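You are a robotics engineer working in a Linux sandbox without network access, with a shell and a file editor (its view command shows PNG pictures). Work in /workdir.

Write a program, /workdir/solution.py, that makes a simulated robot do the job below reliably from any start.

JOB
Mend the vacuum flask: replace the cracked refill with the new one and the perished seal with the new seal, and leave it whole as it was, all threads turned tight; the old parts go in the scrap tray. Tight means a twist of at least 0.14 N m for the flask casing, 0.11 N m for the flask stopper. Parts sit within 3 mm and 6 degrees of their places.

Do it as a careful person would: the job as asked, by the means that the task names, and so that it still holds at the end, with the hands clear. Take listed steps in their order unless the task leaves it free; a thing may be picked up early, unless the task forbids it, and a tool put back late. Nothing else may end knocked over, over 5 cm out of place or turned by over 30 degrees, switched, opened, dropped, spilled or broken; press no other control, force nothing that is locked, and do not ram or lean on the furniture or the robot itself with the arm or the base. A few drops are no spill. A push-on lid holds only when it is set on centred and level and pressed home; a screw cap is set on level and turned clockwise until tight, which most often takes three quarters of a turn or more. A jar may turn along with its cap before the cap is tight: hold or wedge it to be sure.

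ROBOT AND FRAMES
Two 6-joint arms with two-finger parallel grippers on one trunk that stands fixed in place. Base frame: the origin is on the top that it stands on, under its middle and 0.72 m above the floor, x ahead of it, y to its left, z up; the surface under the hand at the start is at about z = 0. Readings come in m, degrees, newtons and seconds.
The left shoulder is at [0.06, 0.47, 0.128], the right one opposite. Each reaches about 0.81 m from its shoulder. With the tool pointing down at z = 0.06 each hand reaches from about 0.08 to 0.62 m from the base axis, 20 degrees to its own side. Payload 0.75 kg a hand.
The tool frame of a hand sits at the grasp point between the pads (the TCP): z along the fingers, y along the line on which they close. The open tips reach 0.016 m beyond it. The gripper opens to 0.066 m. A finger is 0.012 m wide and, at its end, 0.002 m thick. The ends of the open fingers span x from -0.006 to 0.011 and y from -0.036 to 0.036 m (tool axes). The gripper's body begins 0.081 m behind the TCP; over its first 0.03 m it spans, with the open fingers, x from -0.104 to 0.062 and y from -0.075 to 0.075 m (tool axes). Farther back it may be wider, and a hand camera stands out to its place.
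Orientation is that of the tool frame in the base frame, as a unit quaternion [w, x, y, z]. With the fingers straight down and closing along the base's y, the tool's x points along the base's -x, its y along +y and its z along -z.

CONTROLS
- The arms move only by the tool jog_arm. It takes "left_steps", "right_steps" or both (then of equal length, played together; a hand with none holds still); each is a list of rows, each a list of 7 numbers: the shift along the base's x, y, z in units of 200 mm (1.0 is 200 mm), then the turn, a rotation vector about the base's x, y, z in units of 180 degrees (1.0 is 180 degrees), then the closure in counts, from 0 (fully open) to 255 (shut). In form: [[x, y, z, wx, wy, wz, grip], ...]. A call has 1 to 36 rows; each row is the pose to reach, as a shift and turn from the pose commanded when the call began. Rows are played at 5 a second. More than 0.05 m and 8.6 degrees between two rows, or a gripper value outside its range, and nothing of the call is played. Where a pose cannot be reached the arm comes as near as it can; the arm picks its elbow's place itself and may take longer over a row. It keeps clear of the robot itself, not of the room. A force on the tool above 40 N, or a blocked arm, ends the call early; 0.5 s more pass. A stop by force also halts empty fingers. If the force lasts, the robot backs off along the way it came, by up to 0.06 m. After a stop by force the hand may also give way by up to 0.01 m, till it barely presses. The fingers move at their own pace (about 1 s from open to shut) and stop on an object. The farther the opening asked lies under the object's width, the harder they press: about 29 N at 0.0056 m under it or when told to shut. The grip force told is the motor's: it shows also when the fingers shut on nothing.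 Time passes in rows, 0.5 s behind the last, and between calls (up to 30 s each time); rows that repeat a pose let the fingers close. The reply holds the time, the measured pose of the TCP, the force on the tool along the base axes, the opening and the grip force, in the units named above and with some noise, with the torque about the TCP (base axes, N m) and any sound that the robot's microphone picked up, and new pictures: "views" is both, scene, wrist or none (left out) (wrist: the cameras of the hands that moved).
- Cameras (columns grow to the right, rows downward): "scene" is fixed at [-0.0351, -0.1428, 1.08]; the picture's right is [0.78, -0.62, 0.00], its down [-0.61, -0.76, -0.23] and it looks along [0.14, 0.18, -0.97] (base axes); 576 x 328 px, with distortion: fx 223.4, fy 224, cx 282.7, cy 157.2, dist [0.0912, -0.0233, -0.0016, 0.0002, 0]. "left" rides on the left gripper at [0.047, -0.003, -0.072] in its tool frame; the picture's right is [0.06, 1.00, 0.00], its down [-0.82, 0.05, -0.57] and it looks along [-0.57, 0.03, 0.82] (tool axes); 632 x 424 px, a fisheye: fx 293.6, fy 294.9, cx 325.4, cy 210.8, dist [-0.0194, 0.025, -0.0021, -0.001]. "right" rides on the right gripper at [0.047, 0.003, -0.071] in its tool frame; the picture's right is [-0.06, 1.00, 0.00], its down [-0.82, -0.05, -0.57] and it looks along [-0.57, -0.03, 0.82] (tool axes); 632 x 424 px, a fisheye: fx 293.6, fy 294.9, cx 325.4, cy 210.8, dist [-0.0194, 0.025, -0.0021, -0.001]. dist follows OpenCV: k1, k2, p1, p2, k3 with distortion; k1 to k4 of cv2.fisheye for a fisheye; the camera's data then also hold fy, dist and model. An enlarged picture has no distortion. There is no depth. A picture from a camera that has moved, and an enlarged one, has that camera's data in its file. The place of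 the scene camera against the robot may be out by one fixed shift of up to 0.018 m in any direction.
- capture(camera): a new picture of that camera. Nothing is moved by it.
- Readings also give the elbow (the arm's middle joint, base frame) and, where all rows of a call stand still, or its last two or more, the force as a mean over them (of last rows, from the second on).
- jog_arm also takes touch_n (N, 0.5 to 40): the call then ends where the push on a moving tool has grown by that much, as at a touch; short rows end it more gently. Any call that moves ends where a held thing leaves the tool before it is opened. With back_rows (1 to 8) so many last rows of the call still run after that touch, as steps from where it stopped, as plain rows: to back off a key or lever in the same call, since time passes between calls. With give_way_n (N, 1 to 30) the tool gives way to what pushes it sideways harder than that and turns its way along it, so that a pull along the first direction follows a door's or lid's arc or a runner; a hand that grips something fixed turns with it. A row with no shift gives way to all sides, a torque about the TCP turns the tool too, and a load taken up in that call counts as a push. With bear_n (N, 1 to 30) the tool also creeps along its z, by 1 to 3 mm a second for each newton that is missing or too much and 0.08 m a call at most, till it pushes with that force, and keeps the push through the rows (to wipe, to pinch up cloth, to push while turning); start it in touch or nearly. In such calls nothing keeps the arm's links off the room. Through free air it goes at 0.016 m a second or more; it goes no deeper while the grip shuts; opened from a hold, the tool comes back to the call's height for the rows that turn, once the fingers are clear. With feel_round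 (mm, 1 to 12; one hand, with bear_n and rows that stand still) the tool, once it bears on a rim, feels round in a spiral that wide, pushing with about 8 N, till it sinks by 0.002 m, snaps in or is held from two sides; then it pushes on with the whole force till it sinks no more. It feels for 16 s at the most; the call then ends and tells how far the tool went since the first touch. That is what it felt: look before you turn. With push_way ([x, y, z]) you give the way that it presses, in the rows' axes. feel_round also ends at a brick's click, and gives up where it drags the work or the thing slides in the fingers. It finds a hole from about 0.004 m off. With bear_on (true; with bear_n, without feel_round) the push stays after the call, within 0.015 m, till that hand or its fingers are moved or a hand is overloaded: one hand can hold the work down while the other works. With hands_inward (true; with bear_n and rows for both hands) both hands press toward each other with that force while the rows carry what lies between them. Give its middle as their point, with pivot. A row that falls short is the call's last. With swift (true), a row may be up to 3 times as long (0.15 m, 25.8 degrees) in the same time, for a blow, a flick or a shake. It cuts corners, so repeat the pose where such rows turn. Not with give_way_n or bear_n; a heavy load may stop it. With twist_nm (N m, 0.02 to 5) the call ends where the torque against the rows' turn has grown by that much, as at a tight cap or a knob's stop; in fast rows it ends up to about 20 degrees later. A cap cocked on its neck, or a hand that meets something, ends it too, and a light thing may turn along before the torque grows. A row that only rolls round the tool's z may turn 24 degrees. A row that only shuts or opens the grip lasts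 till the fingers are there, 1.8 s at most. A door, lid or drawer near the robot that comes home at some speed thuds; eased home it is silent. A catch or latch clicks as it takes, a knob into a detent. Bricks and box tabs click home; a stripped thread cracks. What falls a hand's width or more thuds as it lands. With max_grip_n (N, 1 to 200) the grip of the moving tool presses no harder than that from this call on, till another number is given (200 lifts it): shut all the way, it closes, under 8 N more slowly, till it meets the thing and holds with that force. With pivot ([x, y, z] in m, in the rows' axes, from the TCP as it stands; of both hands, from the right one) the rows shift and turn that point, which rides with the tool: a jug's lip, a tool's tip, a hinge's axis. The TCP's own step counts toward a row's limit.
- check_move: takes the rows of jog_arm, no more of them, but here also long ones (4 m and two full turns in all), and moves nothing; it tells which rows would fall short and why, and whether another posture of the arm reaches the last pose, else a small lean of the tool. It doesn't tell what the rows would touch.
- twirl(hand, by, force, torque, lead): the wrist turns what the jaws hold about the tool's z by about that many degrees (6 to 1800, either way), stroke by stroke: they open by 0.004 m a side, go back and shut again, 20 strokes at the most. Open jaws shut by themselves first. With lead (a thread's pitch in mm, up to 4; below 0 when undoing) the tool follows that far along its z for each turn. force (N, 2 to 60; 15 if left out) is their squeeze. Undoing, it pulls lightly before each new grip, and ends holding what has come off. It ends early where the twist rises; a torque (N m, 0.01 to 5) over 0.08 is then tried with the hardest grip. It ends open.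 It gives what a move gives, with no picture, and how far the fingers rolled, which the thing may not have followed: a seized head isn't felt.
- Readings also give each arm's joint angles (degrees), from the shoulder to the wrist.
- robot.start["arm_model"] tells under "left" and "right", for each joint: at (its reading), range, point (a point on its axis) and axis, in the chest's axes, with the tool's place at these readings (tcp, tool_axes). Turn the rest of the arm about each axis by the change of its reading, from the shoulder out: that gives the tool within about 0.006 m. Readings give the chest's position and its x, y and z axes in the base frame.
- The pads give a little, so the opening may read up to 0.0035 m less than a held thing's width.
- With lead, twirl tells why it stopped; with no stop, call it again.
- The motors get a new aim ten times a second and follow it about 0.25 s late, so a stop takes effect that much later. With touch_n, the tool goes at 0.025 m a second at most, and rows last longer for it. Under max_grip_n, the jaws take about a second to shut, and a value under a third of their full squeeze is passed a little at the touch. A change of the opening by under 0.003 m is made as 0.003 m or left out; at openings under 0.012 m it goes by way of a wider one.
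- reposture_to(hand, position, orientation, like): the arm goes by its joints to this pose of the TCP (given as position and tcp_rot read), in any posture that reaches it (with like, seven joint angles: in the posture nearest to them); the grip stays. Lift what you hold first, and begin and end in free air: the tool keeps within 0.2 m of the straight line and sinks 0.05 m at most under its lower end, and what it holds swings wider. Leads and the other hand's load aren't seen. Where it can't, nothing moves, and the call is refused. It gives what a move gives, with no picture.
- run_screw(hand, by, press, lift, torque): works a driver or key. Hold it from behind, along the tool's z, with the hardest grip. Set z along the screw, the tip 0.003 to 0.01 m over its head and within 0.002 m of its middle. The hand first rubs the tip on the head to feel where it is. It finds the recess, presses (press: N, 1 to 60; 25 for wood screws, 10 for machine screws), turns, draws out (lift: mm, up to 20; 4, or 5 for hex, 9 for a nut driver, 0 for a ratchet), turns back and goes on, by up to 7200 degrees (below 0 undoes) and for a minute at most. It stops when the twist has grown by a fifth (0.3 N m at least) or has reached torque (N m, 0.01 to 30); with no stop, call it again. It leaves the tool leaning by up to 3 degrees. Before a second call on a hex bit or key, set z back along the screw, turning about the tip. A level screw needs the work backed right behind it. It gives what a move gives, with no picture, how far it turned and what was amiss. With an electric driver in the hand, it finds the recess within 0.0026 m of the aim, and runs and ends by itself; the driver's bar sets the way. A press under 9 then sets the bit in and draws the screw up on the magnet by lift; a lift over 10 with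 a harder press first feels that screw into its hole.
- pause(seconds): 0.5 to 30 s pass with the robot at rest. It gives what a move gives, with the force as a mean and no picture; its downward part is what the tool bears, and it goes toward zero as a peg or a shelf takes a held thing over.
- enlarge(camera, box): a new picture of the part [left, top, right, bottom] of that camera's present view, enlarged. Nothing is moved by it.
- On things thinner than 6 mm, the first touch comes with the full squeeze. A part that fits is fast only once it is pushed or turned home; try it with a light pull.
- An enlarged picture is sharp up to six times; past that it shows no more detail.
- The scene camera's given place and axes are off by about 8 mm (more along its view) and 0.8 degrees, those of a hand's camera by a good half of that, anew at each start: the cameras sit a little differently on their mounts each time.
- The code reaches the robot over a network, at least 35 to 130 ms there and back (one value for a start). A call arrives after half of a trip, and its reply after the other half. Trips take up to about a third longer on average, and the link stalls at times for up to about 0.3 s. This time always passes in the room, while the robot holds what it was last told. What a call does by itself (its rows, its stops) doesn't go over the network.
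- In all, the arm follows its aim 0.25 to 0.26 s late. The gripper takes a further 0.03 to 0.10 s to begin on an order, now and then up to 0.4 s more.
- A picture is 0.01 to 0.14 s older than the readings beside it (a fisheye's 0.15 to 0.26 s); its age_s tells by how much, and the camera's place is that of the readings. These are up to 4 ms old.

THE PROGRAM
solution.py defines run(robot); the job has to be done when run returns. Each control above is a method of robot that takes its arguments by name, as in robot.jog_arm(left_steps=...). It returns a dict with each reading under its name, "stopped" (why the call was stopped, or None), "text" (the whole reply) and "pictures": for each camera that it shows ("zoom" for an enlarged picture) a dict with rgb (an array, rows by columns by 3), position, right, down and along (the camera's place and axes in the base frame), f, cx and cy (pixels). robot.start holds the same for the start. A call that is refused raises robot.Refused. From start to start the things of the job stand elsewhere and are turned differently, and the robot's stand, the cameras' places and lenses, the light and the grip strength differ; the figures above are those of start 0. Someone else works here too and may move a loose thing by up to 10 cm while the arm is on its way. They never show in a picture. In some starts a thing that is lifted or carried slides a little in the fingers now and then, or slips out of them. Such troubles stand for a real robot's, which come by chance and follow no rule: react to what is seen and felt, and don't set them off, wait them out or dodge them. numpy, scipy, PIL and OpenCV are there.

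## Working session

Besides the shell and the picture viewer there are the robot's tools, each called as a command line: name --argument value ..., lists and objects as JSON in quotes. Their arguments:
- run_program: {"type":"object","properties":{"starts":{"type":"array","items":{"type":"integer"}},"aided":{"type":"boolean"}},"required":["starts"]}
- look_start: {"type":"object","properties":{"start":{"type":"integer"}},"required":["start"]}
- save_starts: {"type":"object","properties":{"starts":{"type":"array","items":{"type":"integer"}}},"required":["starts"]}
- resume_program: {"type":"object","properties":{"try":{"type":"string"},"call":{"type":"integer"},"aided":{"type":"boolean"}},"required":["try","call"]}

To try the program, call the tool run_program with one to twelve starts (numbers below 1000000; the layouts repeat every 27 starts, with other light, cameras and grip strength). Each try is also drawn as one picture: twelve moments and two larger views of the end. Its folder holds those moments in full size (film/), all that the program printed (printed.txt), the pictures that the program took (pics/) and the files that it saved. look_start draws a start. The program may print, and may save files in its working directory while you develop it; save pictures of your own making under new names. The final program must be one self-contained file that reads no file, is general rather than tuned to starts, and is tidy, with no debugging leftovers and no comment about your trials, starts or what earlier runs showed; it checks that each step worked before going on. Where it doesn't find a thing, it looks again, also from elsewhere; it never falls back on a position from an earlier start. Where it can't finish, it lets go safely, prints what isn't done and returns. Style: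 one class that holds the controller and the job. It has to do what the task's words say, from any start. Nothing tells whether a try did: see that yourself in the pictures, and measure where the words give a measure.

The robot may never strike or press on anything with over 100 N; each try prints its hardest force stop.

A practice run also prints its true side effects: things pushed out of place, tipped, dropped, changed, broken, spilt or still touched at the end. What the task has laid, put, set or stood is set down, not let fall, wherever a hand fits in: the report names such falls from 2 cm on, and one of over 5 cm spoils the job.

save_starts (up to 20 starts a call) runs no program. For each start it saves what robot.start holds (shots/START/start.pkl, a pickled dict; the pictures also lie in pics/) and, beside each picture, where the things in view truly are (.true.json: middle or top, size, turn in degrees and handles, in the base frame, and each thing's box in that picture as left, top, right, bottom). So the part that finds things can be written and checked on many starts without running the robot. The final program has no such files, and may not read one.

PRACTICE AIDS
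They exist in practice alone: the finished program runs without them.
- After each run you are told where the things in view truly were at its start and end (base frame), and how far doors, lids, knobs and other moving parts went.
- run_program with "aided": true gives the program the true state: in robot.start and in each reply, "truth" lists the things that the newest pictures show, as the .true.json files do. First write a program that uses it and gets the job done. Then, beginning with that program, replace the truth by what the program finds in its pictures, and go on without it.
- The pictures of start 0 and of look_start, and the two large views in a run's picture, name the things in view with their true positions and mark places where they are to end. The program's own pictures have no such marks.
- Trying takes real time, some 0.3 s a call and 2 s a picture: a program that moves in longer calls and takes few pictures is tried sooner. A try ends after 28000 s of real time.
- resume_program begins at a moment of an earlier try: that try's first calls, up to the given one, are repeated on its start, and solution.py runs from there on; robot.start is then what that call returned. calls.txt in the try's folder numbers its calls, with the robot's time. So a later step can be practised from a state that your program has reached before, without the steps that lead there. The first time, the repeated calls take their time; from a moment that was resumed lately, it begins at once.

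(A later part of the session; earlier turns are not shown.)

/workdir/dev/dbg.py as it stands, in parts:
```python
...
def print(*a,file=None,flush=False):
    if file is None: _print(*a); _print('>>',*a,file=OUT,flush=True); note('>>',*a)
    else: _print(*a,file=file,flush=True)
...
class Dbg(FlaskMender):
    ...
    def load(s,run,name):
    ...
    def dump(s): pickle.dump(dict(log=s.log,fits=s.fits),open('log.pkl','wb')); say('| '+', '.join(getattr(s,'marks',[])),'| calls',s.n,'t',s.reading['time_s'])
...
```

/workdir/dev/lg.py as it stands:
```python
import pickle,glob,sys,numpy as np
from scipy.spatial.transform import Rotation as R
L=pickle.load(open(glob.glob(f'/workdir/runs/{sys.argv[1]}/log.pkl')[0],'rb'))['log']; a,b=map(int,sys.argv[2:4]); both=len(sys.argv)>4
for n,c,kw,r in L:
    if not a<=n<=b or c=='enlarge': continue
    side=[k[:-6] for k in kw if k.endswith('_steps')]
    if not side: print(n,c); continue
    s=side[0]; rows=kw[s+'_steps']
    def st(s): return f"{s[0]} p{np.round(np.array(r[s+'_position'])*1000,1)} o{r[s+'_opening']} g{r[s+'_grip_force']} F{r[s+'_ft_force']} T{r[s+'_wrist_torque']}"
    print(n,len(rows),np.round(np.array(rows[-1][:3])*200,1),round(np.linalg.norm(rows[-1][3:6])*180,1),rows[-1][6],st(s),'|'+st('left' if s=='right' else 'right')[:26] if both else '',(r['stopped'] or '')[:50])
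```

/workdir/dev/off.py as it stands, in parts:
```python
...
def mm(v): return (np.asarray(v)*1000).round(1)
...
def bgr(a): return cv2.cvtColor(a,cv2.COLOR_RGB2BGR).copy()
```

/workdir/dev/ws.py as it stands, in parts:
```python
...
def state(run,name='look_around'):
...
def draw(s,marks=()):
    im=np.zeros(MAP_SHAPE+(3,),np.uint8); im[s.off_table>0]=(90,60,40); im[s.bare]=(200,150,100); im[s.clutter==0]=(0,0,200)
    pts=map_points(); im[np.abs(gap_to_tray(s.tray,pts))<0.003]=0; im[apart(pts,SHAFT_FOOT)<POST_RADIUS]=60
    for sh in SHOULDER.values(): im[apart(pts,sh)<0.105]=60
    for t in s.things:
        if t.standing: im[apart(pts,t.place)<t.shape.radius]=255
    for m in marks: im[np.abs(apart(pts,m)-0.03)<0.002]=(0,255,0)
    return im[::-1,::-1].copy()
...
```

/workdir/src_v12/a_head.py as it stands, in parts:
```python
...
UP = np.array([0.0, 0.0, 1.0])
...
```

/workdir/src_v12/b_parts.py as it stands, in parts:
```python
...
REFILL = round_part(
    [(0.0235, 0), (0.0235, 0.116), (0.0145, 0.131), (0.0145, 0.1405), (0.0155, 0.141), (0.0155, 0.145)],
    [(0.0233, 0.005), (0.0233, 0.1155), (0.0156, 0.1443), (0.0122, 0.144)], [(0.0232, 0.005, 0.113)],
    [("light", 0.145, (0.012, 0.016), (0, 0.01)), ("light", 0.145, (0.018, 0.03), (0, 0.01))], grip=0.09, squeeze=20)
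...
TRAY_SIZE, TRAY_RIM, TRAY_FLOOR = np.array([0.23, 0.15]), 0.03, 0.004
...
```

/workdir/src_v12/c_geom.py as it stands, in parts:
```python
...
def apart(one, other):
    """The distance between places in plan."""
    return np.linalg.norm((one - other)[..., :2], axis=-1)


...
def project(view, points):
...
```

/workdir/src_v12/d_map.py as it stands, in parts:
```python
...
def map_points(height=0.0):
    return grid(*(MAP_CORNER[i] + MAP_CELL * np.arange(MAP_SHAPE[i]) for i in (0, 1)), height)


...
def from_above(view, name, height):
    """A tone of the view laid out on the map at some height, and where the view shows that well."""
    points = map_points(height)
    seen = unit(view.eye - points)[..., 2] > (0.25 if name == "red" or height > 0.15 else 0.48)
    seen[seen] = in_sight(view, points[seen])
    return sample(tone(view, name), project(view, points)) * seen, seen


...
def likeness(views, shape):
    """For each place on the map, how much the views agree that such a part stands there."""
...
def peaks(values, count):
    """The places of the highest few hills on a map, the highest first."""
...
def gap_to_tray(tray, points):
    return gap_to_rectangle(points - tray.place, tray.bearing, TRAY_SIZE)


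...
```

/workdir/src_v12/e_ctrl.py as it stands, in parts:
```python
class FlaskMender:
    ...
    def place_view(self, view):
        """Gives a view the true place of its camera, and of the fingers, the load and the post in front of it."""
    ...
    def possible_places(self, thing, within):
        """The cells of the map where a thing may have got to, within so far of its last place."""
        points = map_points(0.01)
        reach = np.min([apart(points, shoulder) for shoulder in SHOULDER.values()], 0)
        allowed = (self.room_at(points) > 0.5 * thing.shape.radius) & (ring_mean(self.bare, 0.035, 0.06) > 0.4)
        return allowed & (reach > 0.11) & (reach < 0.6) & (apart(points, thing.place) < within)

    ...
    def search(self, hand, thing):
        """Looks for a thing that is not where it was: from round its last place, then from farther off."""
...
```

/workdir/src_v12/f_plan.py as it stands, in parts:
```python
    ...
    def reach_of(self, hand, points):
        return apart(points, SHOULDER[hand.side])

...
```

```bash
cd /workdir; cat src/a_head.py src/b_parts.py src/f_plan.py; cat dev/ws.py
```

```text
"""Mends the vacuum flask with two arms.

The hand on the side of the spare parts (the worker) handles things from above;
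the hand on the side of the scrap tray (the holder) steadies the foot and takes
the old parts away. Things are found in the pictures of the hand cameras, and
each close look also refines a model of where the hands truly are.
"""
from itertools import takewhile
from types import SimpleNamespace as Record

import cv2
import numpy as np
from scipy.ndimage import distance_transform_edt
from scipy.optimize import least_squares
from scipy.spatial import ConvexHull
from scipy.spatial.distance import cdist
from scipy.spatial.transform import Rotation

UP = np.array([0.0, 0.0, 1.0])
OPEN, SHUT = 0, 255

# ---- The robot (metres; points of a hand are in its tool frame) ----

SHOULDER = {"left": np.array([0.06, 0.47, 0.128]), "right": np.array([0.06, -0.47, 0.128])}
JOINT_SIGN = {"left": np.array([-1, 1, 1, -1, 1, -1]), "right": np.ones(6)}
JOINT_LOW = np.radians([-170, -100, 38, -165, -100, -168])
JOINT_HIGH = np.radians([170, 66, 168, 165, 122, 168])
# How far a joint's command may lead it either way before friction lets it follow.
JOINT_PLAY = np.radians([0.14, 0.38, 0.27, 0.16, 0.16, 0.12])
STRAIGHT_WRIST = np.radians(11)
UPPER_ARM, ELBOW_KINK = np.hypot(0.3, 0.05955), np.arctan2(0.05955, 0.3)
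FOREARM, WRIST_TO_TCP = 0.3, 0.1997
WIDEST = 0.066
FINGERTIPS = np.array([0.0025, 0.0, 0.016])
PINCH = np.array([0.001, 0.0, 0.016])
CAMERA_AT = {"left": np.array([0.0472, -0.0028, -0.0715]), "right": np.array([0.0472, 0.0028, -0.0715])}
CAMERA_AXES = {
    "left": np.array([[0.06, 0.9982, 0.0], [-0.8174, 0.0492, -0.574], [-0.573, 0.0344, 0.8188]]).T,
    "right": np.array([[-0.06, 0.9982, 0.0], [-0.8174, -0.0492, -0.574], [-0.573, -0.0344, 0.8188]]).T,
}
# Corners of a finger from its tip; the first five lie on the outline that the camera sees.
FINGER = 1e-3 * np.array([
    [14.05, 23.15, -46.7], [5, 1.6, 0], [5, 0, 0], [-5, 0, 0], [-21.9, 4.8, -46.5],
    [-5, 1.6, 0], [33, 31, -58], [33, 6, -58], [-31, 31, -58], [-31, 5, -58], [33, 31, -85], [-31, 5, -85]])
# Balls (x, y, z, radius) that cover one finger, and the rest of the hand.
FINGER_BALLS = 1e-3 * np.array([
    [2.5, 2, 10, 6], [3, 6, -4, 11], [4, 11, -24, 18], [-12, 17, -45, 18], [20, 17, -45, 18], [0, 17, -68, 22]])
HAND_BALLS = 1e-3 * np.array([
    [0, -55, -88, 26], [0, -20, -88, 26], [0, 20, -88, 26], [0, 55, -88, 26], [53, 0, -85, 17],
    [-80, 0, -120, 36], [-45, 0, -120, 25], [0, 0, -120, 38], [0, 0, -160, 38], [0, 0, -200, 42]])
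POST_RADIUS, POST_HEIGHT = 0.055, 0.08
SHAFT_FOOT, SHAFT_WAY, SHAFT_RADIUS = np.array([0.0, 0.0, 0.06]), np.array([-0.287, 0.0, 0.958]), 0.03
# Usual size of an arm's errors: six joint offsets, a shift of its base, a turn of its camera.
ERROR_SIZE = np.r_[np.radians([1.5, 0.8, 0.8, 3, 3, 2]), [0.004] * 3, np.radians([0.5] * 3)]
# How much they change from one posture to the next.
ERROR_DRIFT = np.r_[np.radians([0.1, 0.15, 0.15, 0.35, 0.35, 0.35]), [0.0004] * 3, np.radians([0.02] * 3)]

# ---- The parts ----


def round_part(profile, rims, flanks=(), marks=(), grip=0.0, squeeze=200, wall=0.0):
    """A turned part, measured from the middle of its base.

    profile: its outer (radius, height) from the base up; rims: (radius, height) of its visible edges;
    flanks: (radius, from, to) of its straight sides; marks: (tone, height, ring, other ring), where
    the first ring of radii has more of that tone than the other one when it is seen from above.
    It is taken at the height grip: across its body or, as a seal stays round so, by its wall to that depth.
    """
    radius = max(radius for radius, _ in profile)
    return Record(profile=profile, rims=rims, flanks=flanks, marks=marks, radius=radius, height=profile[-1][1],
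                  grip=grip, squeeze=squeeze, aside=np.array([0, 0.0155 * bool(wall), wall]),
                  gape=0.022 if wall else WIDEST, stand_back=0.03 if profile[-1][0] > 0.03 else 0.0,
                  widths=(0.0015, 0.014) if wall else (2 * radius - 0.005, 2 * radius + 0.002))


def ring_seal(colour):
    marks = [(colour, 0.012, (0.013, 0.019), other) for other in ((0, 0.009), (0.023, 0.03))]
    return round_part([(0.0205, 0), (0.0205, 0.012)], [(0.0205, 0), (0.0203, 0.0118), (0.0115, 0.012)],
                      marks=marks, grip=0.012, squeeze=15, wall=0.006)


NEW_SEAL, OLD_SEAL = ring_seal("pale"), ring_seal("brown")
REFILL = round_part(
    [(0.0235, 0), (0.0235, 0.116), (0.0145, 0.131), (0.0145, 0.1405), (0.0155, 0.141), (0.0155, 0.145)],
    [(0.0233, 0.005), (0.0233, 0.1155), (0.0156, 0.1443), (0.0122, 0.144)], [(0.0232, 0.005, 0.113)],
    [("light", 0.145, (0.012, 0.016), (0, 0.01)), ("light", 0.145, (0.018, 0.03), (0, 0.01))], grip=0.09, squeeze=20)
# The casing keeps its stopper and its cup on throughout.
CASING = round_part(
    [(0.031, 0), (0.031, 0.179)],
    [(0.031, 0.0003), (0.031, 0.07), (0.031, 0.1), (0.031, 0.131), (0.0307, 0.1787)], [(0.031, 0.001, 0.176)],
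    [("red", 0.006, (0, 0.031), (0.045, 0.06)), ("pale", 0.179, (0, 0.03), (0.04, 0.055))], grip=0.111)

# The flask at each stage: whole, without its casing, without the seal as well, and its foot alone.
FLASK = round_part(
    [(0.031, 0), (0.031, 0.203)],
    [(0.0312, 0.0005), (0.031, 0.024), (0.031, 0.094), (0.031, 0.124), (0.031, 0.155), (0.0307, 0.2027)],
    [(0.0312, 0.001, 0.023), (0.031, 0.025, 0.2)],
    [("red", 0.03, (0, 0.031), (0.045, 0.06)), ("pale", 0.203, (0, 0.03), (0.04, 0.055))], grip=0.135)
BODY = [(0.031, 0), (0.031, 0.024), (0.0265, 0.0245), (0.0265, 0.036), (0.0235, 0.0365), (0.0235, 0.128),
        (0.0145, 0.143)]
SEALED = round_part(
    BODY + [(0.0145, 0.149), (0.0205, 0.1495), (0.0205, 0.161)],
    [(0.0306, 0.024), (0.0235, 0.1275), (0.0205, 0.149), (0.0203, 0.1608), (0.0115, 0.161)], [(0.0235, 0.04, 0.126)],
    [("light", 0.161, ring, (0, 0.01)) for ring in ((0.013, 0.019), (0.022, 0.03))], grip=0.161, wall=0.005)
UNSEALED = round_part(
    BODY + [(0.0145, 0.1525), (0.0155, 0.153), (0.0155, 0.157)],
    [(0.0233, 0.1275), (0.0156, 0.1563), (0.0122, 0.156)], [(0.0232, 0.04, 0.125)],
    [("light", 0.157, ring, (0, 0.01)) for ring in ((0.012, 0.016), (0.018, 0.03))], grip=0.157, wall=0.005)
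FOOT = round_part(
    [(0.029, 0), (0.031, 0.002), (0.031, 0.024), (0.0269, 0.0245), (0.0269, 0.036)],
    [(0.029, 0.0002), (0.0306, 0.024), (0.0261, 0.0357), (0.0245, 0.036)],
    [(0.0311, 0.003, 0.022), (0.0269, 0.025, 0.034)], [("light", 0.024, (0.04, 0.055), (0, 0.029))], grip=0.01)
# Heights over the base of the foot.
SOCKET_FLOOR, CASING_SEAT, THREAD_START, SEAL_SEAT = 0.012, 0.024, 0.03, 0.149

# Each thing's name and shape, and the shape that the flask has with it.
THINGS = [("flask", FLASK, None), ("casing", CASING, FLASK), ("new refill", REFILL, UNSEALED),
          ("new seal", NEW_SEAL, SEALED), ("cracked refill", REFILL, UNSEALED), ("perished seal", OLD_SEAL, SEALED)]
TRAY_SIZE, TRAY_RIM, TRAY_FLOOR = np.array([0.23, 0.15]), 0.03, 0.004

# ---- The room ----

MAP_CORNER, MAP_CELL, MAP_SHAPE = np.array([-0.35, -0.65]), 0.0025, (380, 520)
CLUTTER_HEIGHT, SAFE_HEIGHT = 0.27, 0.32
# How far ahead an arm may go: a wall may stand behind the table.
FARTHEST = 0.52
# Where the left hand looks from (x, y, bearing, dip); the right hand's stations mirror these.
STATIONS = [(0.14, 0.11, -90, 72), (0.14, 0.15, -90, 90), (0.05, 0.24, -20, 95), (0.14, 0.27, -90, 90),
            (0.28, 0.22, 0, 88), (0.22, 0.4, -90, 90)]
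MORE_STATIONS = [(0.1, 0.33, -60, 90), (0.2, 0.13, -40, 90), (0.3, 0.35, -130, 90), (0.12, 0.2, -130, 85)]

# ---- The job ----

HOVER, LIFTED = 0.015, 0.29
ANY_DIP = (90, 75, 60, 50)
MOVING_RISK = 0.7
# How the holder takes a part of the flask from the side: it comes in by points that lie so far back and up.
SIDE_WAY = ((0.075, 0.035), (0.045, 0.006), (-0.004, 0.0))
FOOT_HOLD = Record(shape=FOOT, base=0.0, height=0.013, dip=30)
REFILL_HOLD = Record(shape=REFILL, base=SOCKET_FLOOR, height=0.08, dip=10)
# How far beside the tray's long axis the old parts are laid: the first choice, then the others.
REFILL_LINES, SEAL_LINES = (0.02, 0.008), (-0.035, -0.026, -0.045)
# Degrees that the casing turns with each grip; the twists (N m) at which it is tight, and surely home.
STROKE, TIGHT, HOME_TWIST = 70, 0.14, 0.38

    # ---- Planning ----

    def risk(self, hand, points, axes, **options):
        """The risk of poses: that of their least clearance, and more for awkward postures."""
        joints = self.solve(hand, points, axes)
        near_limit = np.maximum(1 - np.minimum(joints - JOINT_LOW, JOINT_HIGH - joints).min(-1) / 0.1, 0)
        straight_wrist = np.maximum(1 - np.abs(joints[..., 4]) / 0.26, 0)
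        behind_post = (points[..., 0] < 0) & (points[..., 1] * SHOULDER[hand.side][1] < 0)
        risk = risk_of(self.clearance(hand, joints, **options)) + near_limit ** 2 + 10 * straight_wrist ** 2
        return np.nan_to_num(risk + 100 * behind_post, nan=1e6)

    @staticmethod
    def way_in(thing, axes):
        """The places of the pinch for a first look at a standing thing, for a close one, and for the grip."""
        shape = thing.shape
        grip = thing.place + UP * shape.grip + axes @ shape.aside
        over = grip + UP * (shape.height - shape.grip + shape.aside[2] + HOVER)
        return over + 0.015 * UP + shape.stand_back * np.cross(UP, axes[..., 1]), over, grip

    def plan_pick(self, hand, thing, dips=(90,), ignore=(), others=None):
        """The attitude in which the hand best looks at a thing from above and takes it, with its risk."""
        offsets, slopes = np.array([(offset, dip) for dip in dips for offset in
                                    (range(-180, 180, 10) if dip == 90 else range(-30, 31, 10))]).T
        bearings = bearing_of(thing.place - SHOULDER[hand.side]) + offsets + 180 * (slopes > 90)
        axes = attitude(bearings, slopes)
        risks = self.risk(hand, np.stack(self.way_in(thing, axes)), axes, ignore=[thing, *ignore], others=others).max(0)
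        best = np.argmin(risks + 4e-4 * np.abs(offsets) + 0.01 * (90 - slopes))
        return Record(axes=axes[best], dip=slopes[best], risk=risks[best] + 0.01 * (max(dips) - slopes[best]))

    def reach_of(self, hand, points):
        return apart(points, SHOULDER[hand.side])

    def free_spots(self, thing):
        """Places on the table where a thing can stand."""
        spots, radius = map_points()[::6, ::6].reshape(-1, 3), thing.shape.radius
        room = np.minimum(on_map(self.off_table, spots), self.room_at(spots + 0.005 * UP, [thing]))
        return spots[(room > radius + 0.025) & (spots[:, 0] > -0.06)]

    def poses_at_work(self, spot, bearing):
        """Per hand, the places of the pinch and the attitudes that the work on a spot takes."""
        holds = [(spot + UP * (hold.height + up) - toward(bearing) * back, attitude(bearing, hold.dip))
                 for hold in (FOOT_HOLD, REFILL_HOLD) for back, up in SIDE_WAY[::-1]]
        spot = np.broadcast_to(spot, holds[0][0].shape)
        turns = [(spot + UP * height, attitude(bearing + 180 + way * STROKE / 2))
                 for height, way in ((FLASK.grip, -1), (FLASK.grip, 1), (FLASK.grip, 0), (LIFTED, 0))]
        return [(hand, *map(np.array, zip(*poses))) for hand, poses in ((self.holder, holds), (self.worker, turns))]

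    def waiting(self):
        """The parts that are yet to go on the foot, in their order."""
        shape, parts = self.flask.shape, [self.refill, self.seal, self.casing]
        if self.refitting:
            return parts[[stage is shape for stage in (FOOT, UNSEALED, SEALED, FLASK)].index(True):]
        return parts if shape is not FLASK or self.casing.standing else parts[:2]

    def waiting_risks(self, work):
        """By name, for the parts that wait on the table: the risk that they are in the way or hard to take."""
        holder, worker = (self.balls(hand, self.solve(hand, points, axes))
                          for hand, points, axes in self.poses_at_work(work.spot, work.bearing))
        reserved, risks, gone = np.vstack([*holder, *worker]), {}, []
        for thing in self.waiting():
            if thing.standing:
                gaps = gap_to_cylinder(reserved[:, :3], thing.place, thing.shape.radius, thing.shape.height)
                plan = self.plan_pick(self.worker, thing, ignore=gone, others=holder[0])
                risks[thing.name] = plan.risk + risk_of((gaps - reserved[:, 3]).min())
                gone.append(thing)
        return risks

    def hindrance(self):
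        return sum(self.waiting_risks(self.work).values())

    def choose_work_spot(self):
        """Where to work on the flask, and from which bearing the holder comes. With a bare refill it stays put."""
        start, spots = self.flask.place.copy(), self.free_spots(self.flask)
        in_reach = (self.reach_of(self.worker, spots) < 0.45) & (self.reach_of(self.holder, spots) < 0.76)
        spots = np.vstack([start, spots[in_reach & (self.flask.shape is FLASK or self.flask.shape is FOOT)]])
        offsets = np.arange(-52.5, 53, 7.5)
        bearings = bearing_of(spots - SHOULDER[self.holder.side])[:, None] + offsets
        poses = self.poses_at_work(spots[:, None], bearings)
        cleared, as_it_is = (sum(self.risk(*pose, ignore=ignore, others=[]).max(0) for pose in poses)
                             for ignore in (self.things, [self.flask]))
        carrying = np.r_[0, 0.4 * MOVING_RISK + 0.3 * np.linalg.norm(spots[1:] - start, axis=1)]
        cleared += carrying[:, None] + 0.004 * np.abs(offsets)
        least = np.minimum(as_it_is + carrying[:, None] + 0.004 * np.abs(offsets), cleared + MOVING_RISK)
        best = Record(risk=np.inf)
        for k in np.argsort(least.min(1))[:250]:
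            if least[k].min() >= best.risk:
                break
            work = Record(spot=spots[k], bearing=bearings[k, least[k].argmin()], risk=cleared[k, least[k].argmin()])
            self.flask.place[:] = work.spot
            risks = self.waiting_risks(work)
            work.risk += sum(min(risks[thing.name], self.moving_risk(thing)) for thing in self.waiting())
            best = min(best, work, key=lambda choice: choice.risk)
        self.flask.place[:] = start
        return best

    def moving_risk(self, thing):
        return MOVING_RISK + self.plan_pick(self.worker, thing, ANY_DIP, others=[]).risk

    def choose_spot(self, hand, near, rate, good=0.0):
        """A free spot for the load: near, and of little risk for the hand and by a rating that is good at best."""
        thing, dip = hand.load.thing, self.load_dip(hand)
        spots, before = self.free_spots(thing), (thing.place.copy(), thing.standing)
        spots = spots[self.reach_of(hand, spots) < (0.55 if dip == 90 else 0.7)]
        best, thing.standing = Record(risk=np.inf), True
        for spot in spots[np.argsort(apart(spots, near))][:700]:
            carrying = 2 * apart(spot, near)
            if best.risk < good + carrying:
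                break
            thing.place[:] = spot
            plan = self.plan_pick(hand, thing, [dip])
            plan.risk, plan.spot = plan.risk + carrying, spot
            if plan.risk + good < best.risk:
                plan.risk += rate()
                best = min(best, plan, key=lambda choice: choice.risk)
        thing.place[:], thing.standing = before
        self.require(best.risk < good + 30, f"there is no room to set the {thing.name} down")
        return best

    def plan_tray(self, aside, turn, dip):
        """The holder's best attitude over a spot so far beside the tray's long axis, about so far turned from it."""
        spot = self.tray.place + aside * toward(self.tray.bearing + 90) + TRAY_FLOOR * UP
        offsets = np.array([0, 8, -8, 16, -16] * 2)
        axes = attitude(self.tray.bearing + turn + offsets + np.repeat([0, 180], 5), dip)
        risks = self.risk(self.holder, spot + 0.05 * UP + np.zeros((10, 3)), axes, others=[]) + 0.01 * np.abs(offsets)
        return Record(spot=spot, axes=axes[risks.argmin()], risk=risks.min())
from off import *
import glob,sys
def state(run,name='look_around'):
    d=pickle.load(open(glob.glob(f'/workdir/runs/{run}/state_{name}.pkl')[0],'rb'))
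    s=FlaskMender.__new__(FlaskMender); vars(s).update(d)
    SH=dict(FLASK=FLASK,CASING=CASING,REFILL=REFILL,NEW_SEAL=NEW_SEAL,OLD_SEAL=OLD_SEAL,SEALED=SEALED,UNSEALED=UNSEALED,FOOT=FOOT)
    for h in s.hands:
        h.errors=s.belief[h.slots[0]:h.slots[-1]+1]; h.mirror=1 if h.side=='left' else -1
        if h.load: h.load.shape=SH[h.load.shape.key]
    for t in s.things: t.place=s.belief[t.slots[0]:t.slots[-1]+1]; t.shape=SH[t.shape.key]
    s.q={h.side:s.solve(h,np.array([0.22,0.4*(1 if h.side=='left' else -1),SAFE_HEIGHT]),attitude(-90*(1 if h.side=='left' else -1))) for h in s.hands}
    s.joints=lambda h:s.q[h.side]; s.random=np.random.default_rng(0)
    return s
def draw(s,marks=()):
    im=np.zeros(MAP_SHAPE+(3,),np.uint8); im[s.off_table>0]=(90,60,40); im[s.bare]=(200,150,100); im[s.clutter==0]=(0,0,200)
    pts=map_points(); im[np.abs(gap_to_tray(s.tray,pts))<0.003]=0; im[apart(pts,SHAFT_FOOT)<POST_RADIUS]=60
    for sh in SHOULDER.values(): im[apart(pts,sh)<0.105]=60
    for t in s.things:
        if t.standing: im[apart(pts,t.place)<t.shape.radius]=255
    for m in marks: im[np.abs(apart(pts,m)-0.03)<0.002]=(0,255,0)
    return im[::-1,::-1].copy()
if __name__=='__main__':
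    ims=[]
    for run in sys.argv[1:]:
        s=state(run); w=s.choose_work_spot(); print(run,mm(w.spot),w.bearing.round(),round(w.risk,2)); ims.append(draw(s,[w.spot]))
        spots=s.free_spots(s.flask); spots=spots[(spots[:,0]>0.08)&(s.reach_of(s.worker, spots) < 0.55) & (s.reach_of(s.holder, spots) < 0.8)]
        offsets=np.arange(-52.5,53,7.5); bearings=bearing_of(spots - SHOULDER[s.holder.side])[:, None] + offsets
        rs=[s.risk(*pose,ignore=s.things,others=[]) for pose in s.poses_at_work(spots[:,None],bearings)]
        tot=rs[0].max(0)+rs[1].max(0)
        for k in np.argsort(tot.min(1))[:4]:
            j=tot[k].argmin(); print('  ',mm(spots[k]),offsets[j],rs[0][:,k,j].round(1),rs[1][:,k,j].round(1))
    cv2.imwrite('/workdir/v/m.png',np.hstack(ims))
def recolour(s,view):
    points = map_points()[s.bare][::7]; points = points[in_sight(view, points)]
    view.table_colour = usual_colour([view], points[np.argsort(apart(points, view.eye))[:1500]])
```

```bash
cd /workdir/dev; cat off.py | head -30; cat > x45.py <<'EOF'
from ws import *
s=state('092_start479')
print(mm(s.refill.place),s.refill.standing)
L=likeness(s.overviews,REFILL)
true=np.array([0.016,0.228,0])
s.refill.standing=False
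P=s.possible_places(s.refill,np.inf)
near=apart(map_points(),true)<0.02
print('at true',L[near].max(),P[near].mean())
print([(mm(p),round(m,2)) for p,m in peaks(L*P,8)])
ims=[]
for v in s.overviews:
    im=cv2.cvtColor(v.rgb,cv2.COLOR_RGB2BGR).copy()
    for q,c in ((true,(0,255,0)),(s.refill.place,(0,0,255))):
        for h in (0,0.145):
            p=project(v,(q+UP*h)[None])[0]
            if np.isfinite(p).all() and np.abs(p).max()<2000: cv2.circle(im,(int(p[0]),int(p[1])),4,c,1)
    ims.append(cv2.resize(im,None,fx=0.75,fy=0.75))
while len(ims)%4: ims.append(ims[0]*0)
cv2.imwrite('/workdir/v/a.png',np.vstack([np.hstack(ims[i:i+4]) for i in range(0,len(ims),4)]))
cv2.imwrite('/workdir/v/m.png',np.hstack([draw(s,[true]),cv2.cvtColor((np.clip(L,0,0.4)*630).astype(np.uint8)[::-1,::-1].copy(),cv2.COLOR_GRAY2BGR)]))
EOF
python3 x45.py
```

```text
import sys,glob,pickle
sys.path.insert(0,'/workdir')
src=''.join(open(f).read() for f in sorted(glob.glob('/workdir/src/*.py')))
exec(compile(src,'src','exec'))
from mont import mont
np.set_printoptions(precision=4, suppress=True, linewidth=200)
def mm(v): return (np.asarray(v)*1000).round(1)
SURV=sorted(glob.glob('/workdir/runs/02[01]_start*/survey.pkl'))
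def load(f):
    d=pickle.load(open(f,'rb')); d['views']=[Record(**v) for v in d['views']]; return d
def bgr(a): return cv2.cvtColor(a,cv2.COLOR_RGB2BGR).copy()
[ 211.2 -501.1   -0. ] True
at true 0.09738342712322871 1.0
[(array([-132.5, -127.5,    0. ]), np.float64(0.25)), (array([ -77.5, -135. ,    0. ]), np.float64(0.21)), (array([215., 545.,   0.]), np.float64(0.2)), (array([ 217.5, -505. ,    0. ]), np.float64(0.2)), (array([ 47.5, 230. ,   0. ]), np.float64(0.17)), (array([ 215., -555.,    0.]), np.float64(0.15)), (array([ 127.5, -600. ,    0. ]), np.float64(0.15)), (array([ 55. , -67.5,   0. ]), np.float64(0.12))]
```

View /workdir/v/a.png

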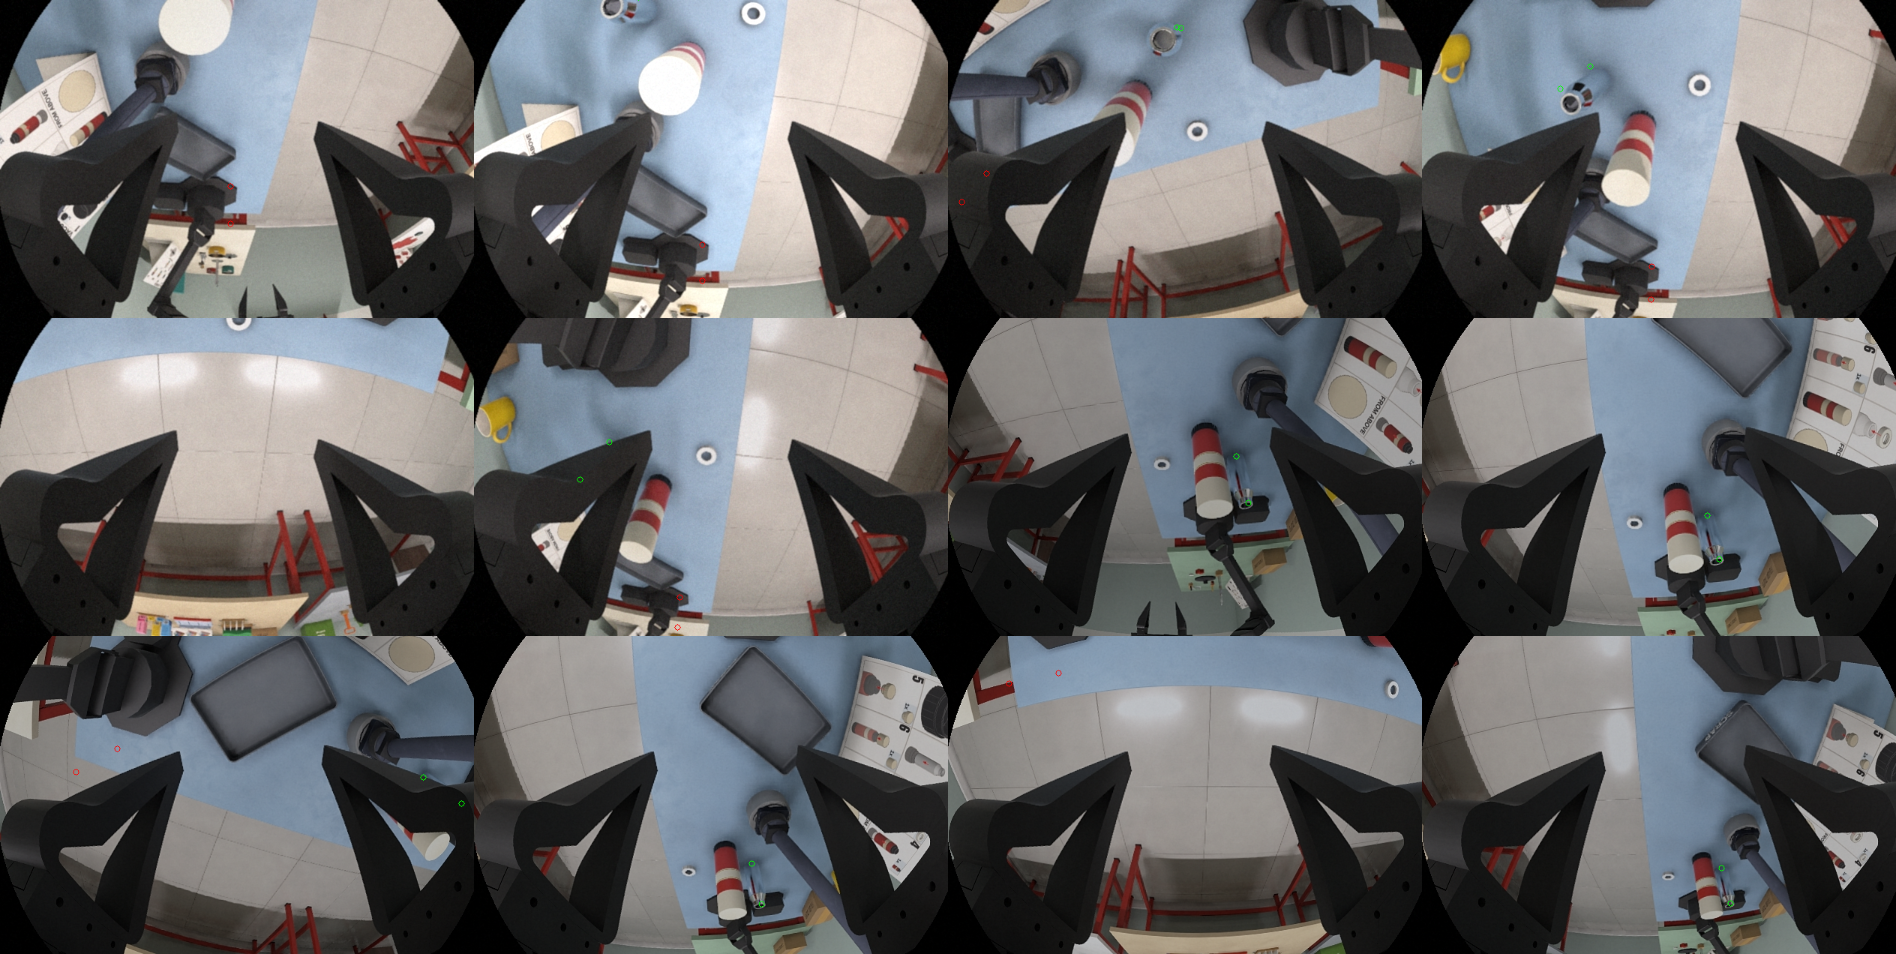

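View /workdir/v/m.png

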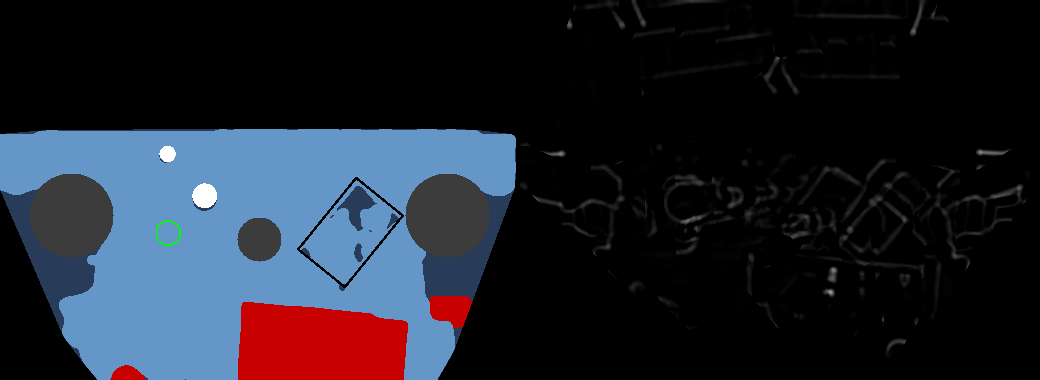

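```bash
cd /workdir/dev; cat > x46.py <<'EOF'
from ws import *
import os,re
for r in sorted(glob.glob('/workdir/runs/0[79][269]_start*')):
    b=os.path.basename(r)
    if not os.path.exists(r+'/state_grip_flask.pkl'): continue
    t=re.search(r'T new refill (\[.*?\])',open(r+'/more.txt').read())
    if not t: continue
    true=np.array(eval(t.group(1)))*[1,1,0]; out=[]
    s0=state(b)
    for name in ('look_around','grip_flask'):
        s=state(b); s.belief[:24]=state(b,name).belief[:24]
        if name=='grip_flask': s.belief[s.holder.slots]=s0.belief[s.holder.slots]
        for v in s.overviews: s.place_view(v)
        s.refill.standing=False
        for vs in (s.overviews,[v for v in s.overviews if v.hand is s.worker]):
            L=likeness(vs,REFILL)*s.possible_places(s.refill,np.inf); near=apart(map_points(),true)<0.02; far=apart(map_points(),true)>0.025; reach=s.reach_of(s.worker,map_points())<0.6
            out.append('%.2f/%.2f/%.2f'%(L[near].max(),L[far].max(),L[far&reach].max()))
    print(b,mm(s0.refill.place-true)[:2],'reach %.2f'%s.reach_of(s.worker,true),*out,flush=True)
EOF
python3 x46.py
```

```text
Traceback (most recent call last):
  File "/workdir/dev/x46.py", line 9, in <module>
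    s0=state(b)
  File "/workdir/dev/ws.py", line 4, in state
    d=pickle.load(open(glob.glob(f'/workdir/runs/{run}/state_{name}.pkl')[0],'rb'))
                       ~~~~~~~~~~~~~~~~~~~~~~~~~~~~~~~~~~~~~~~~~~~~~~~~~~^^^
IndexError: list index out of range
```

```bash
cd /workdir/dev; sed -i "s#if not os.path.exists(r+'/state_grip_flask.pkl'): continue#if not os.path.exists(r+'/state_grip_flask.pkl') or not os.path.exists(r+'/state_look_around.pkl'): continue#" x46.py; time python3 x46.py
```

```text
076_start444 [-1.1  2.1] reach 0.30 0.27/0.18/0.18 0.17/0.22/0.22 0.27/0.18/0.18 0.17/0.23/0.23
076_start445 [-8.6 -2.1] reach 0.25 0.20/0.16/0.16 0.20/0.16/0.16 0.20/0.16/0.16 0.20/0.16/0.16
076_start446 [2.5 3.7] reach 0.21 0.26/0.20/0.20 0.30/0.20/0.20 0.26/0.20/0.20 0.30/0.20/0.20
076_start447 [1.6 0.5] reach 0.19 0.23/0.18/0.18 0.23/0.21/0.21 0.22/0.17/0.17 0.22/0.21/0.21
076_start448 [-3.  -2.7] reach 0.20 0.25/0.13/0.13 0.24/0.23/0.19 0.29/0.12/0.12 0.29/0.24/0.19
076_start450 [-8.6 -9. ] reach 0.27 0.41/0.19/0.16 0.36/0.19/0.19 0.41/0.19/0.17 0.37/0.20/0.20
076_start451 [9.1 7.3] reach 0.43 0.41/0.21/0.21 0.36/0.24/0.24 0.39/0.19/0.19 0.38/0.23/0.23
076_start452 [-2.3  2.6] reach 0.25 0.23/0.26/0.20 0.30/0.20/0.20 0.24/0.26/0.20 0.30/0.20/0.20
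076_start453 [-2.4  1.4] reach 0.19 0.33/0.20/0.20 0.33/0.21/0.21 0.31/0.20/0.20 0.31/0.21/0.21
076_start454 [-4.5 -2.8] reach 0.34 0.33/0.20/0.18 0.36/0.20/0.20 0.35/0.20/0.18 0.34/0.20/0.20
076_start455 [0.7 1.2] reach 0.14 0.23/0.30/0.14 0.23/0.22/0.22 0.23/0.30/0.14 0.23/0.22/0.22
079_start456 [ 0.5 -3.8] reach 0.45 0.45/0.20/0.20 0.41/0.20/0.20 0.47/0.20/0.20 0.41/0.20/0.20
079_start457 [-4.2 -2.9] reach 0.26 0.24/0.18/0.18 0.33/0.25/0.25 0.24/0.17/0.17 0.32/0.24/0.24
079_start458 [-3.9  2.9] reach 0.23 0.24/0.12/0.12 0.24/0.15/0.15 0.24/0.12/0.12 0.24/0.17/0.17
079_start459 [1.5 0.4] reach 0.30 0.33/0.13/0.13 0.30/0.18/0.18 0.34/0.13/0.13 0.31/0.18/0.18
079_start460 [6.5 1.5] reach 0.23 0.23/0.14/0.14 0.27/0.21/0.21 0.23/0.13/0.13 0.27/0.20/0.20
079_start461 [ 0.5 -1. ] reach 0.37 0.18/0.20/0.13 0.11/0.16/0.16 0.18/0.20/0.13 0.11/0.16/0.16
079_start462 [2.3 1.2] reach 0.17 0.23/0.13/0.13 0.23/0.15/0.15 0.22/0.13/0.13 0.22/0.13/0.13
079_start463 [-10.   4.] reach 0.27 0.26/0.18/0.18 0.27/0.19/0.19 0.25/0.16/0.16 0.27/0.19/0.19
079_start464 [3.4 2.6] reach 0.35 0.39/0.16/0.16 0.34/0.21/0.19 0.39/0.15/0.15 0.34/0.21/0.19
079_start465 [-13.4   2.1] reach 0.35 0.14/0.18/0.18 0.18/0.18/0.18 0.14/0.18/0.18 0.18/0.17/0.17
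079_start466 [ 2.3 -0.3] reach 0.32 0.34/0.23/0.20 0.35/0.20/0.20 0.37/0.23/0.19 0.34/0.19/0.19
079_start467 [-4.  -3.4] reach 0.17 0.28/0.20/0.20 0.28/0.20/0.20 0.29/0.20/0.20 0.29/0.20/0.20
092_start468 [-9.2  4.7] reach 0.36 0.36/0.18/0.18 0.25/0.20/0.20 0.36/0.17/0.17 0.24/0.20/0.20
092_start469 [5.5 2. ] reach 0.30 0.43/0.17/0.17 0.38/0.21/0.21 0.43/0.16/0.16 0.38/0.21/0.21
092_start470 [-7.6 -0.2] reach 0.27 0.34/0.15/0.15 0.22/0.16/0.16 0.35/0.16/0.16 0.22/0.16/0.16
092_start471 [-1.5  4.2] reach 0.30 0.24/0.16/0.16 0.13/0.22/0.22 0.22/0.17/0.17 0.12/0.22/0.22
092_start472 [-3.4  2.2] reach 0.25 0.20/0.17/0.17 0.20/0.17/0.17 0.20/0.16/0.16 0.20/0.16/0.16
092_start473 [1.2 2.2] reach 0.21 0.26/0.20/0.20 0.30/0.20/0.20 0.26/0.20/0.20 0.30/0.20/0.20
092_start474 [ 0.4 -2.7] reach 0.19 0.26/0.19/0.19 0.26/0.21/0.21 0.26/0.18/0.18 0.26/0.24/0.24
092_start475 [-0.9 -2.6] reach 0.20 0.34/0.13/0.12 0.29/0.25/0.19 0.35/0.13/0.13 0.30/0.25/0.18
092_start476 [-0.8  5.1] reach 0.22 0.19/0.15/0.15 0.20/0.17/0.17 0.19/0.15/0.15 0.21/0.18/0.18
092_start477 [-8.8 -3.3] reach 0.27 0.39/0.20/0.14 0.37/0.18/0.18 0.39/0.20/0.14 0.39/0.18/0.18
092_start478 [6.  9.3] reach 0.43 0.40/0.16/0.16 0.33/0.22/0.22 0.27/0.18/0.18 0.37/0.23/0.23
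092_start479 [ 195.2 -729.1] reach 0.25 0.10/0.25/0.20 0.11/0.20/0.20 0.11/0.25/0.20 0.22/0.20/0.20
real	3m11.729s
user	5m59.249s
sys	0m4.472s
```

```bash
cd /workdir/dev; grep -h "rim missing" ../runs/092_*/more.txt | tr '\n' ';' | tr -s ' '; cat > x47.py <<'EOF'
from ws import *
ims=[]
for run,n in (('469',369),('471',444),('473',479),('474',437),('475',453),('477',473)):
    F=pickle.load(open(f'/workdir/runs/092_start{run}/log.pkl','rb'))['fits']; f=[f for f in F if f['n']==n][0]; v=Record(**f['view']); s=state('092_start'+run,'pull_old_seal')
    light,seen=from_above(v,'light',TRAY_RIM-0.004); rim=seen&(np.abs(gap_to_tray(s.tray,map_points())+0.003)<0.002); missing=rim&(cv2.erode(light,np.ones((7,7)))>-0.4)
    im=bgr(v.rgb)
    for m,c in ((rim&~missing,(0,255,0)),(missing,(0,0,255))):
        for p in project(v,map_points(TRAY_RIM-0.004)[m]): cv2.circle(im,(int(p[0]),int(p[1])),1,c,-1)
    t=f['truth']['scrap tray']; print(run,mm(s.tray.place[:2]-t['centre'][:2]),(s.tray.bearing-t['yaw'])%180-90,missing.sum(),rim.sum())
    ims.append(im); pickle.dump((f,s.tray),open(f'/workdir/runs/092_start{run}/rim.pkl','wb'))
cv2.imwrite('/workdir/v/a.png',np.vstack([np.hstack(ims[i:i+3]) for i in range(0,len(ims),3)]))
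EOF
python3 x47.py; python3 lg.py 092_start469 394 404 | cut -c1-200
```

```text
 [367] rim missing 0 of 145; [453] rim missing 1 of 76; [369] rim missing 30 of 163; [382] rim missing 31 of 157; [453] rim missing 0 of 172; [420] rim missing 0 of 157; [541] rim missing 0 of 221; [388] rim missing 0 of 153; [444] rim missing 44 of 94; [458] rim missing 42 of 95; [332] rim missing 0 of 157; [385] rim missing 0 of 131; [380] rim missing 0 of 162; [479] rim missing 28 of 229; [494] rim missing 27 of 229; [384] rim missing 2 of 124; [437] rim missing 93 of 192; [450] rim missing 99 of 189; [391] rim missing 0 of 139; [453] rim missing 32 of 198; [466] rim missing 24 of 199; [330] rim missing 0 of 153; [384] rim missing 0 of 91; [377] rim missing 0 of 156; [473] rim missing 8 of 89; [385] rim missing 0 of 168; [513] rim missing 0 of 115;469 [13.   0.5] 3.0 30 163
471 [10.  2.] -2.0 44 94
473 [ 1. -6.] 0.0 28 229
474 [ 4.5 -1. ] 5.0 93 192
475 [7.5 3. ] 3.0 32 198
477 [-9.  -5.5] 4.0 8 89
394 1 [-0.1  0.1 -9.7] 0.9 255 l p[107.4 197.8  91.9] o0.0433 g17.9 F[-0.1, 0.2, 0.5] T[0.12, 0.09, 0.04]  
395 1 [-0.1 -0.1 -5.9] 0.7 255 l p[107.5 197.8  86.2] o0.0433 g17.5 F[0.3, 0.2, 0.9] T[0.12, -0.03, -0.02]  
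396 1 [ 0.1  0.  -6. ] 0.3 255 l p[107.2 197.5  80.2] o0.0433 g17.5 F[-0.5, -0.5, 1.1] T[0.13, -0.02, -0.04]  
397 1 [ 0.5  0.3 -5.9] 0.3 255 l p[107.2 197.7  74.5] o0.0433 g17.8 F[-0.3, -0.2, 1.1] T[0.15, -0.03, -0.05]  
398 1 [ 1.   0.2 -6.1] 0.7 255 l p[108.9 198.3  68.2] o0.0433 g18.3 F[-0.4, -0.8, 1.4] T[0.13, 0.07, 0.03]  
399 1 [-1.4 -0.6 -6. ] 0.6 255 l p[107.7 197.5  61.6] o0.0433 g18.2 F[0.1, 0.3, 1.0] T[0.08, 0.04, 0.01]  
400 1 [ 0.7  0.2 -2.9] 0.7 255 l p[107.6 197.6  59.3] o0.0433 g18.1 F[0.6, -0.2, 1.7] T[0.17, 0.0, -0.04]  
401 1 [ 0.4  0.1 -3. ] 0.3 255 l p[108.  197.5  57.7] o0.0396 g18.3 F[0.0, 2.5, 9.0] T[-0.07, 0.0, -0.03]  
402 1 [-0.3  0.2 -3.1] 0.7 255 l p[107.7 197.5  57.6] o0.0396 g17.6 F[-1.0, 3.0, 20.9] T[0.17, 0.11, 0.0]  
403 1 [-0.1 -0.3  4.8] 0.5 255 l p[107.9 197.4  57.7] o0.0396 g17.9 F[0.0, 0.2, 7.0] T[-0.02, -0.04, 0.01]  
404 pause
```

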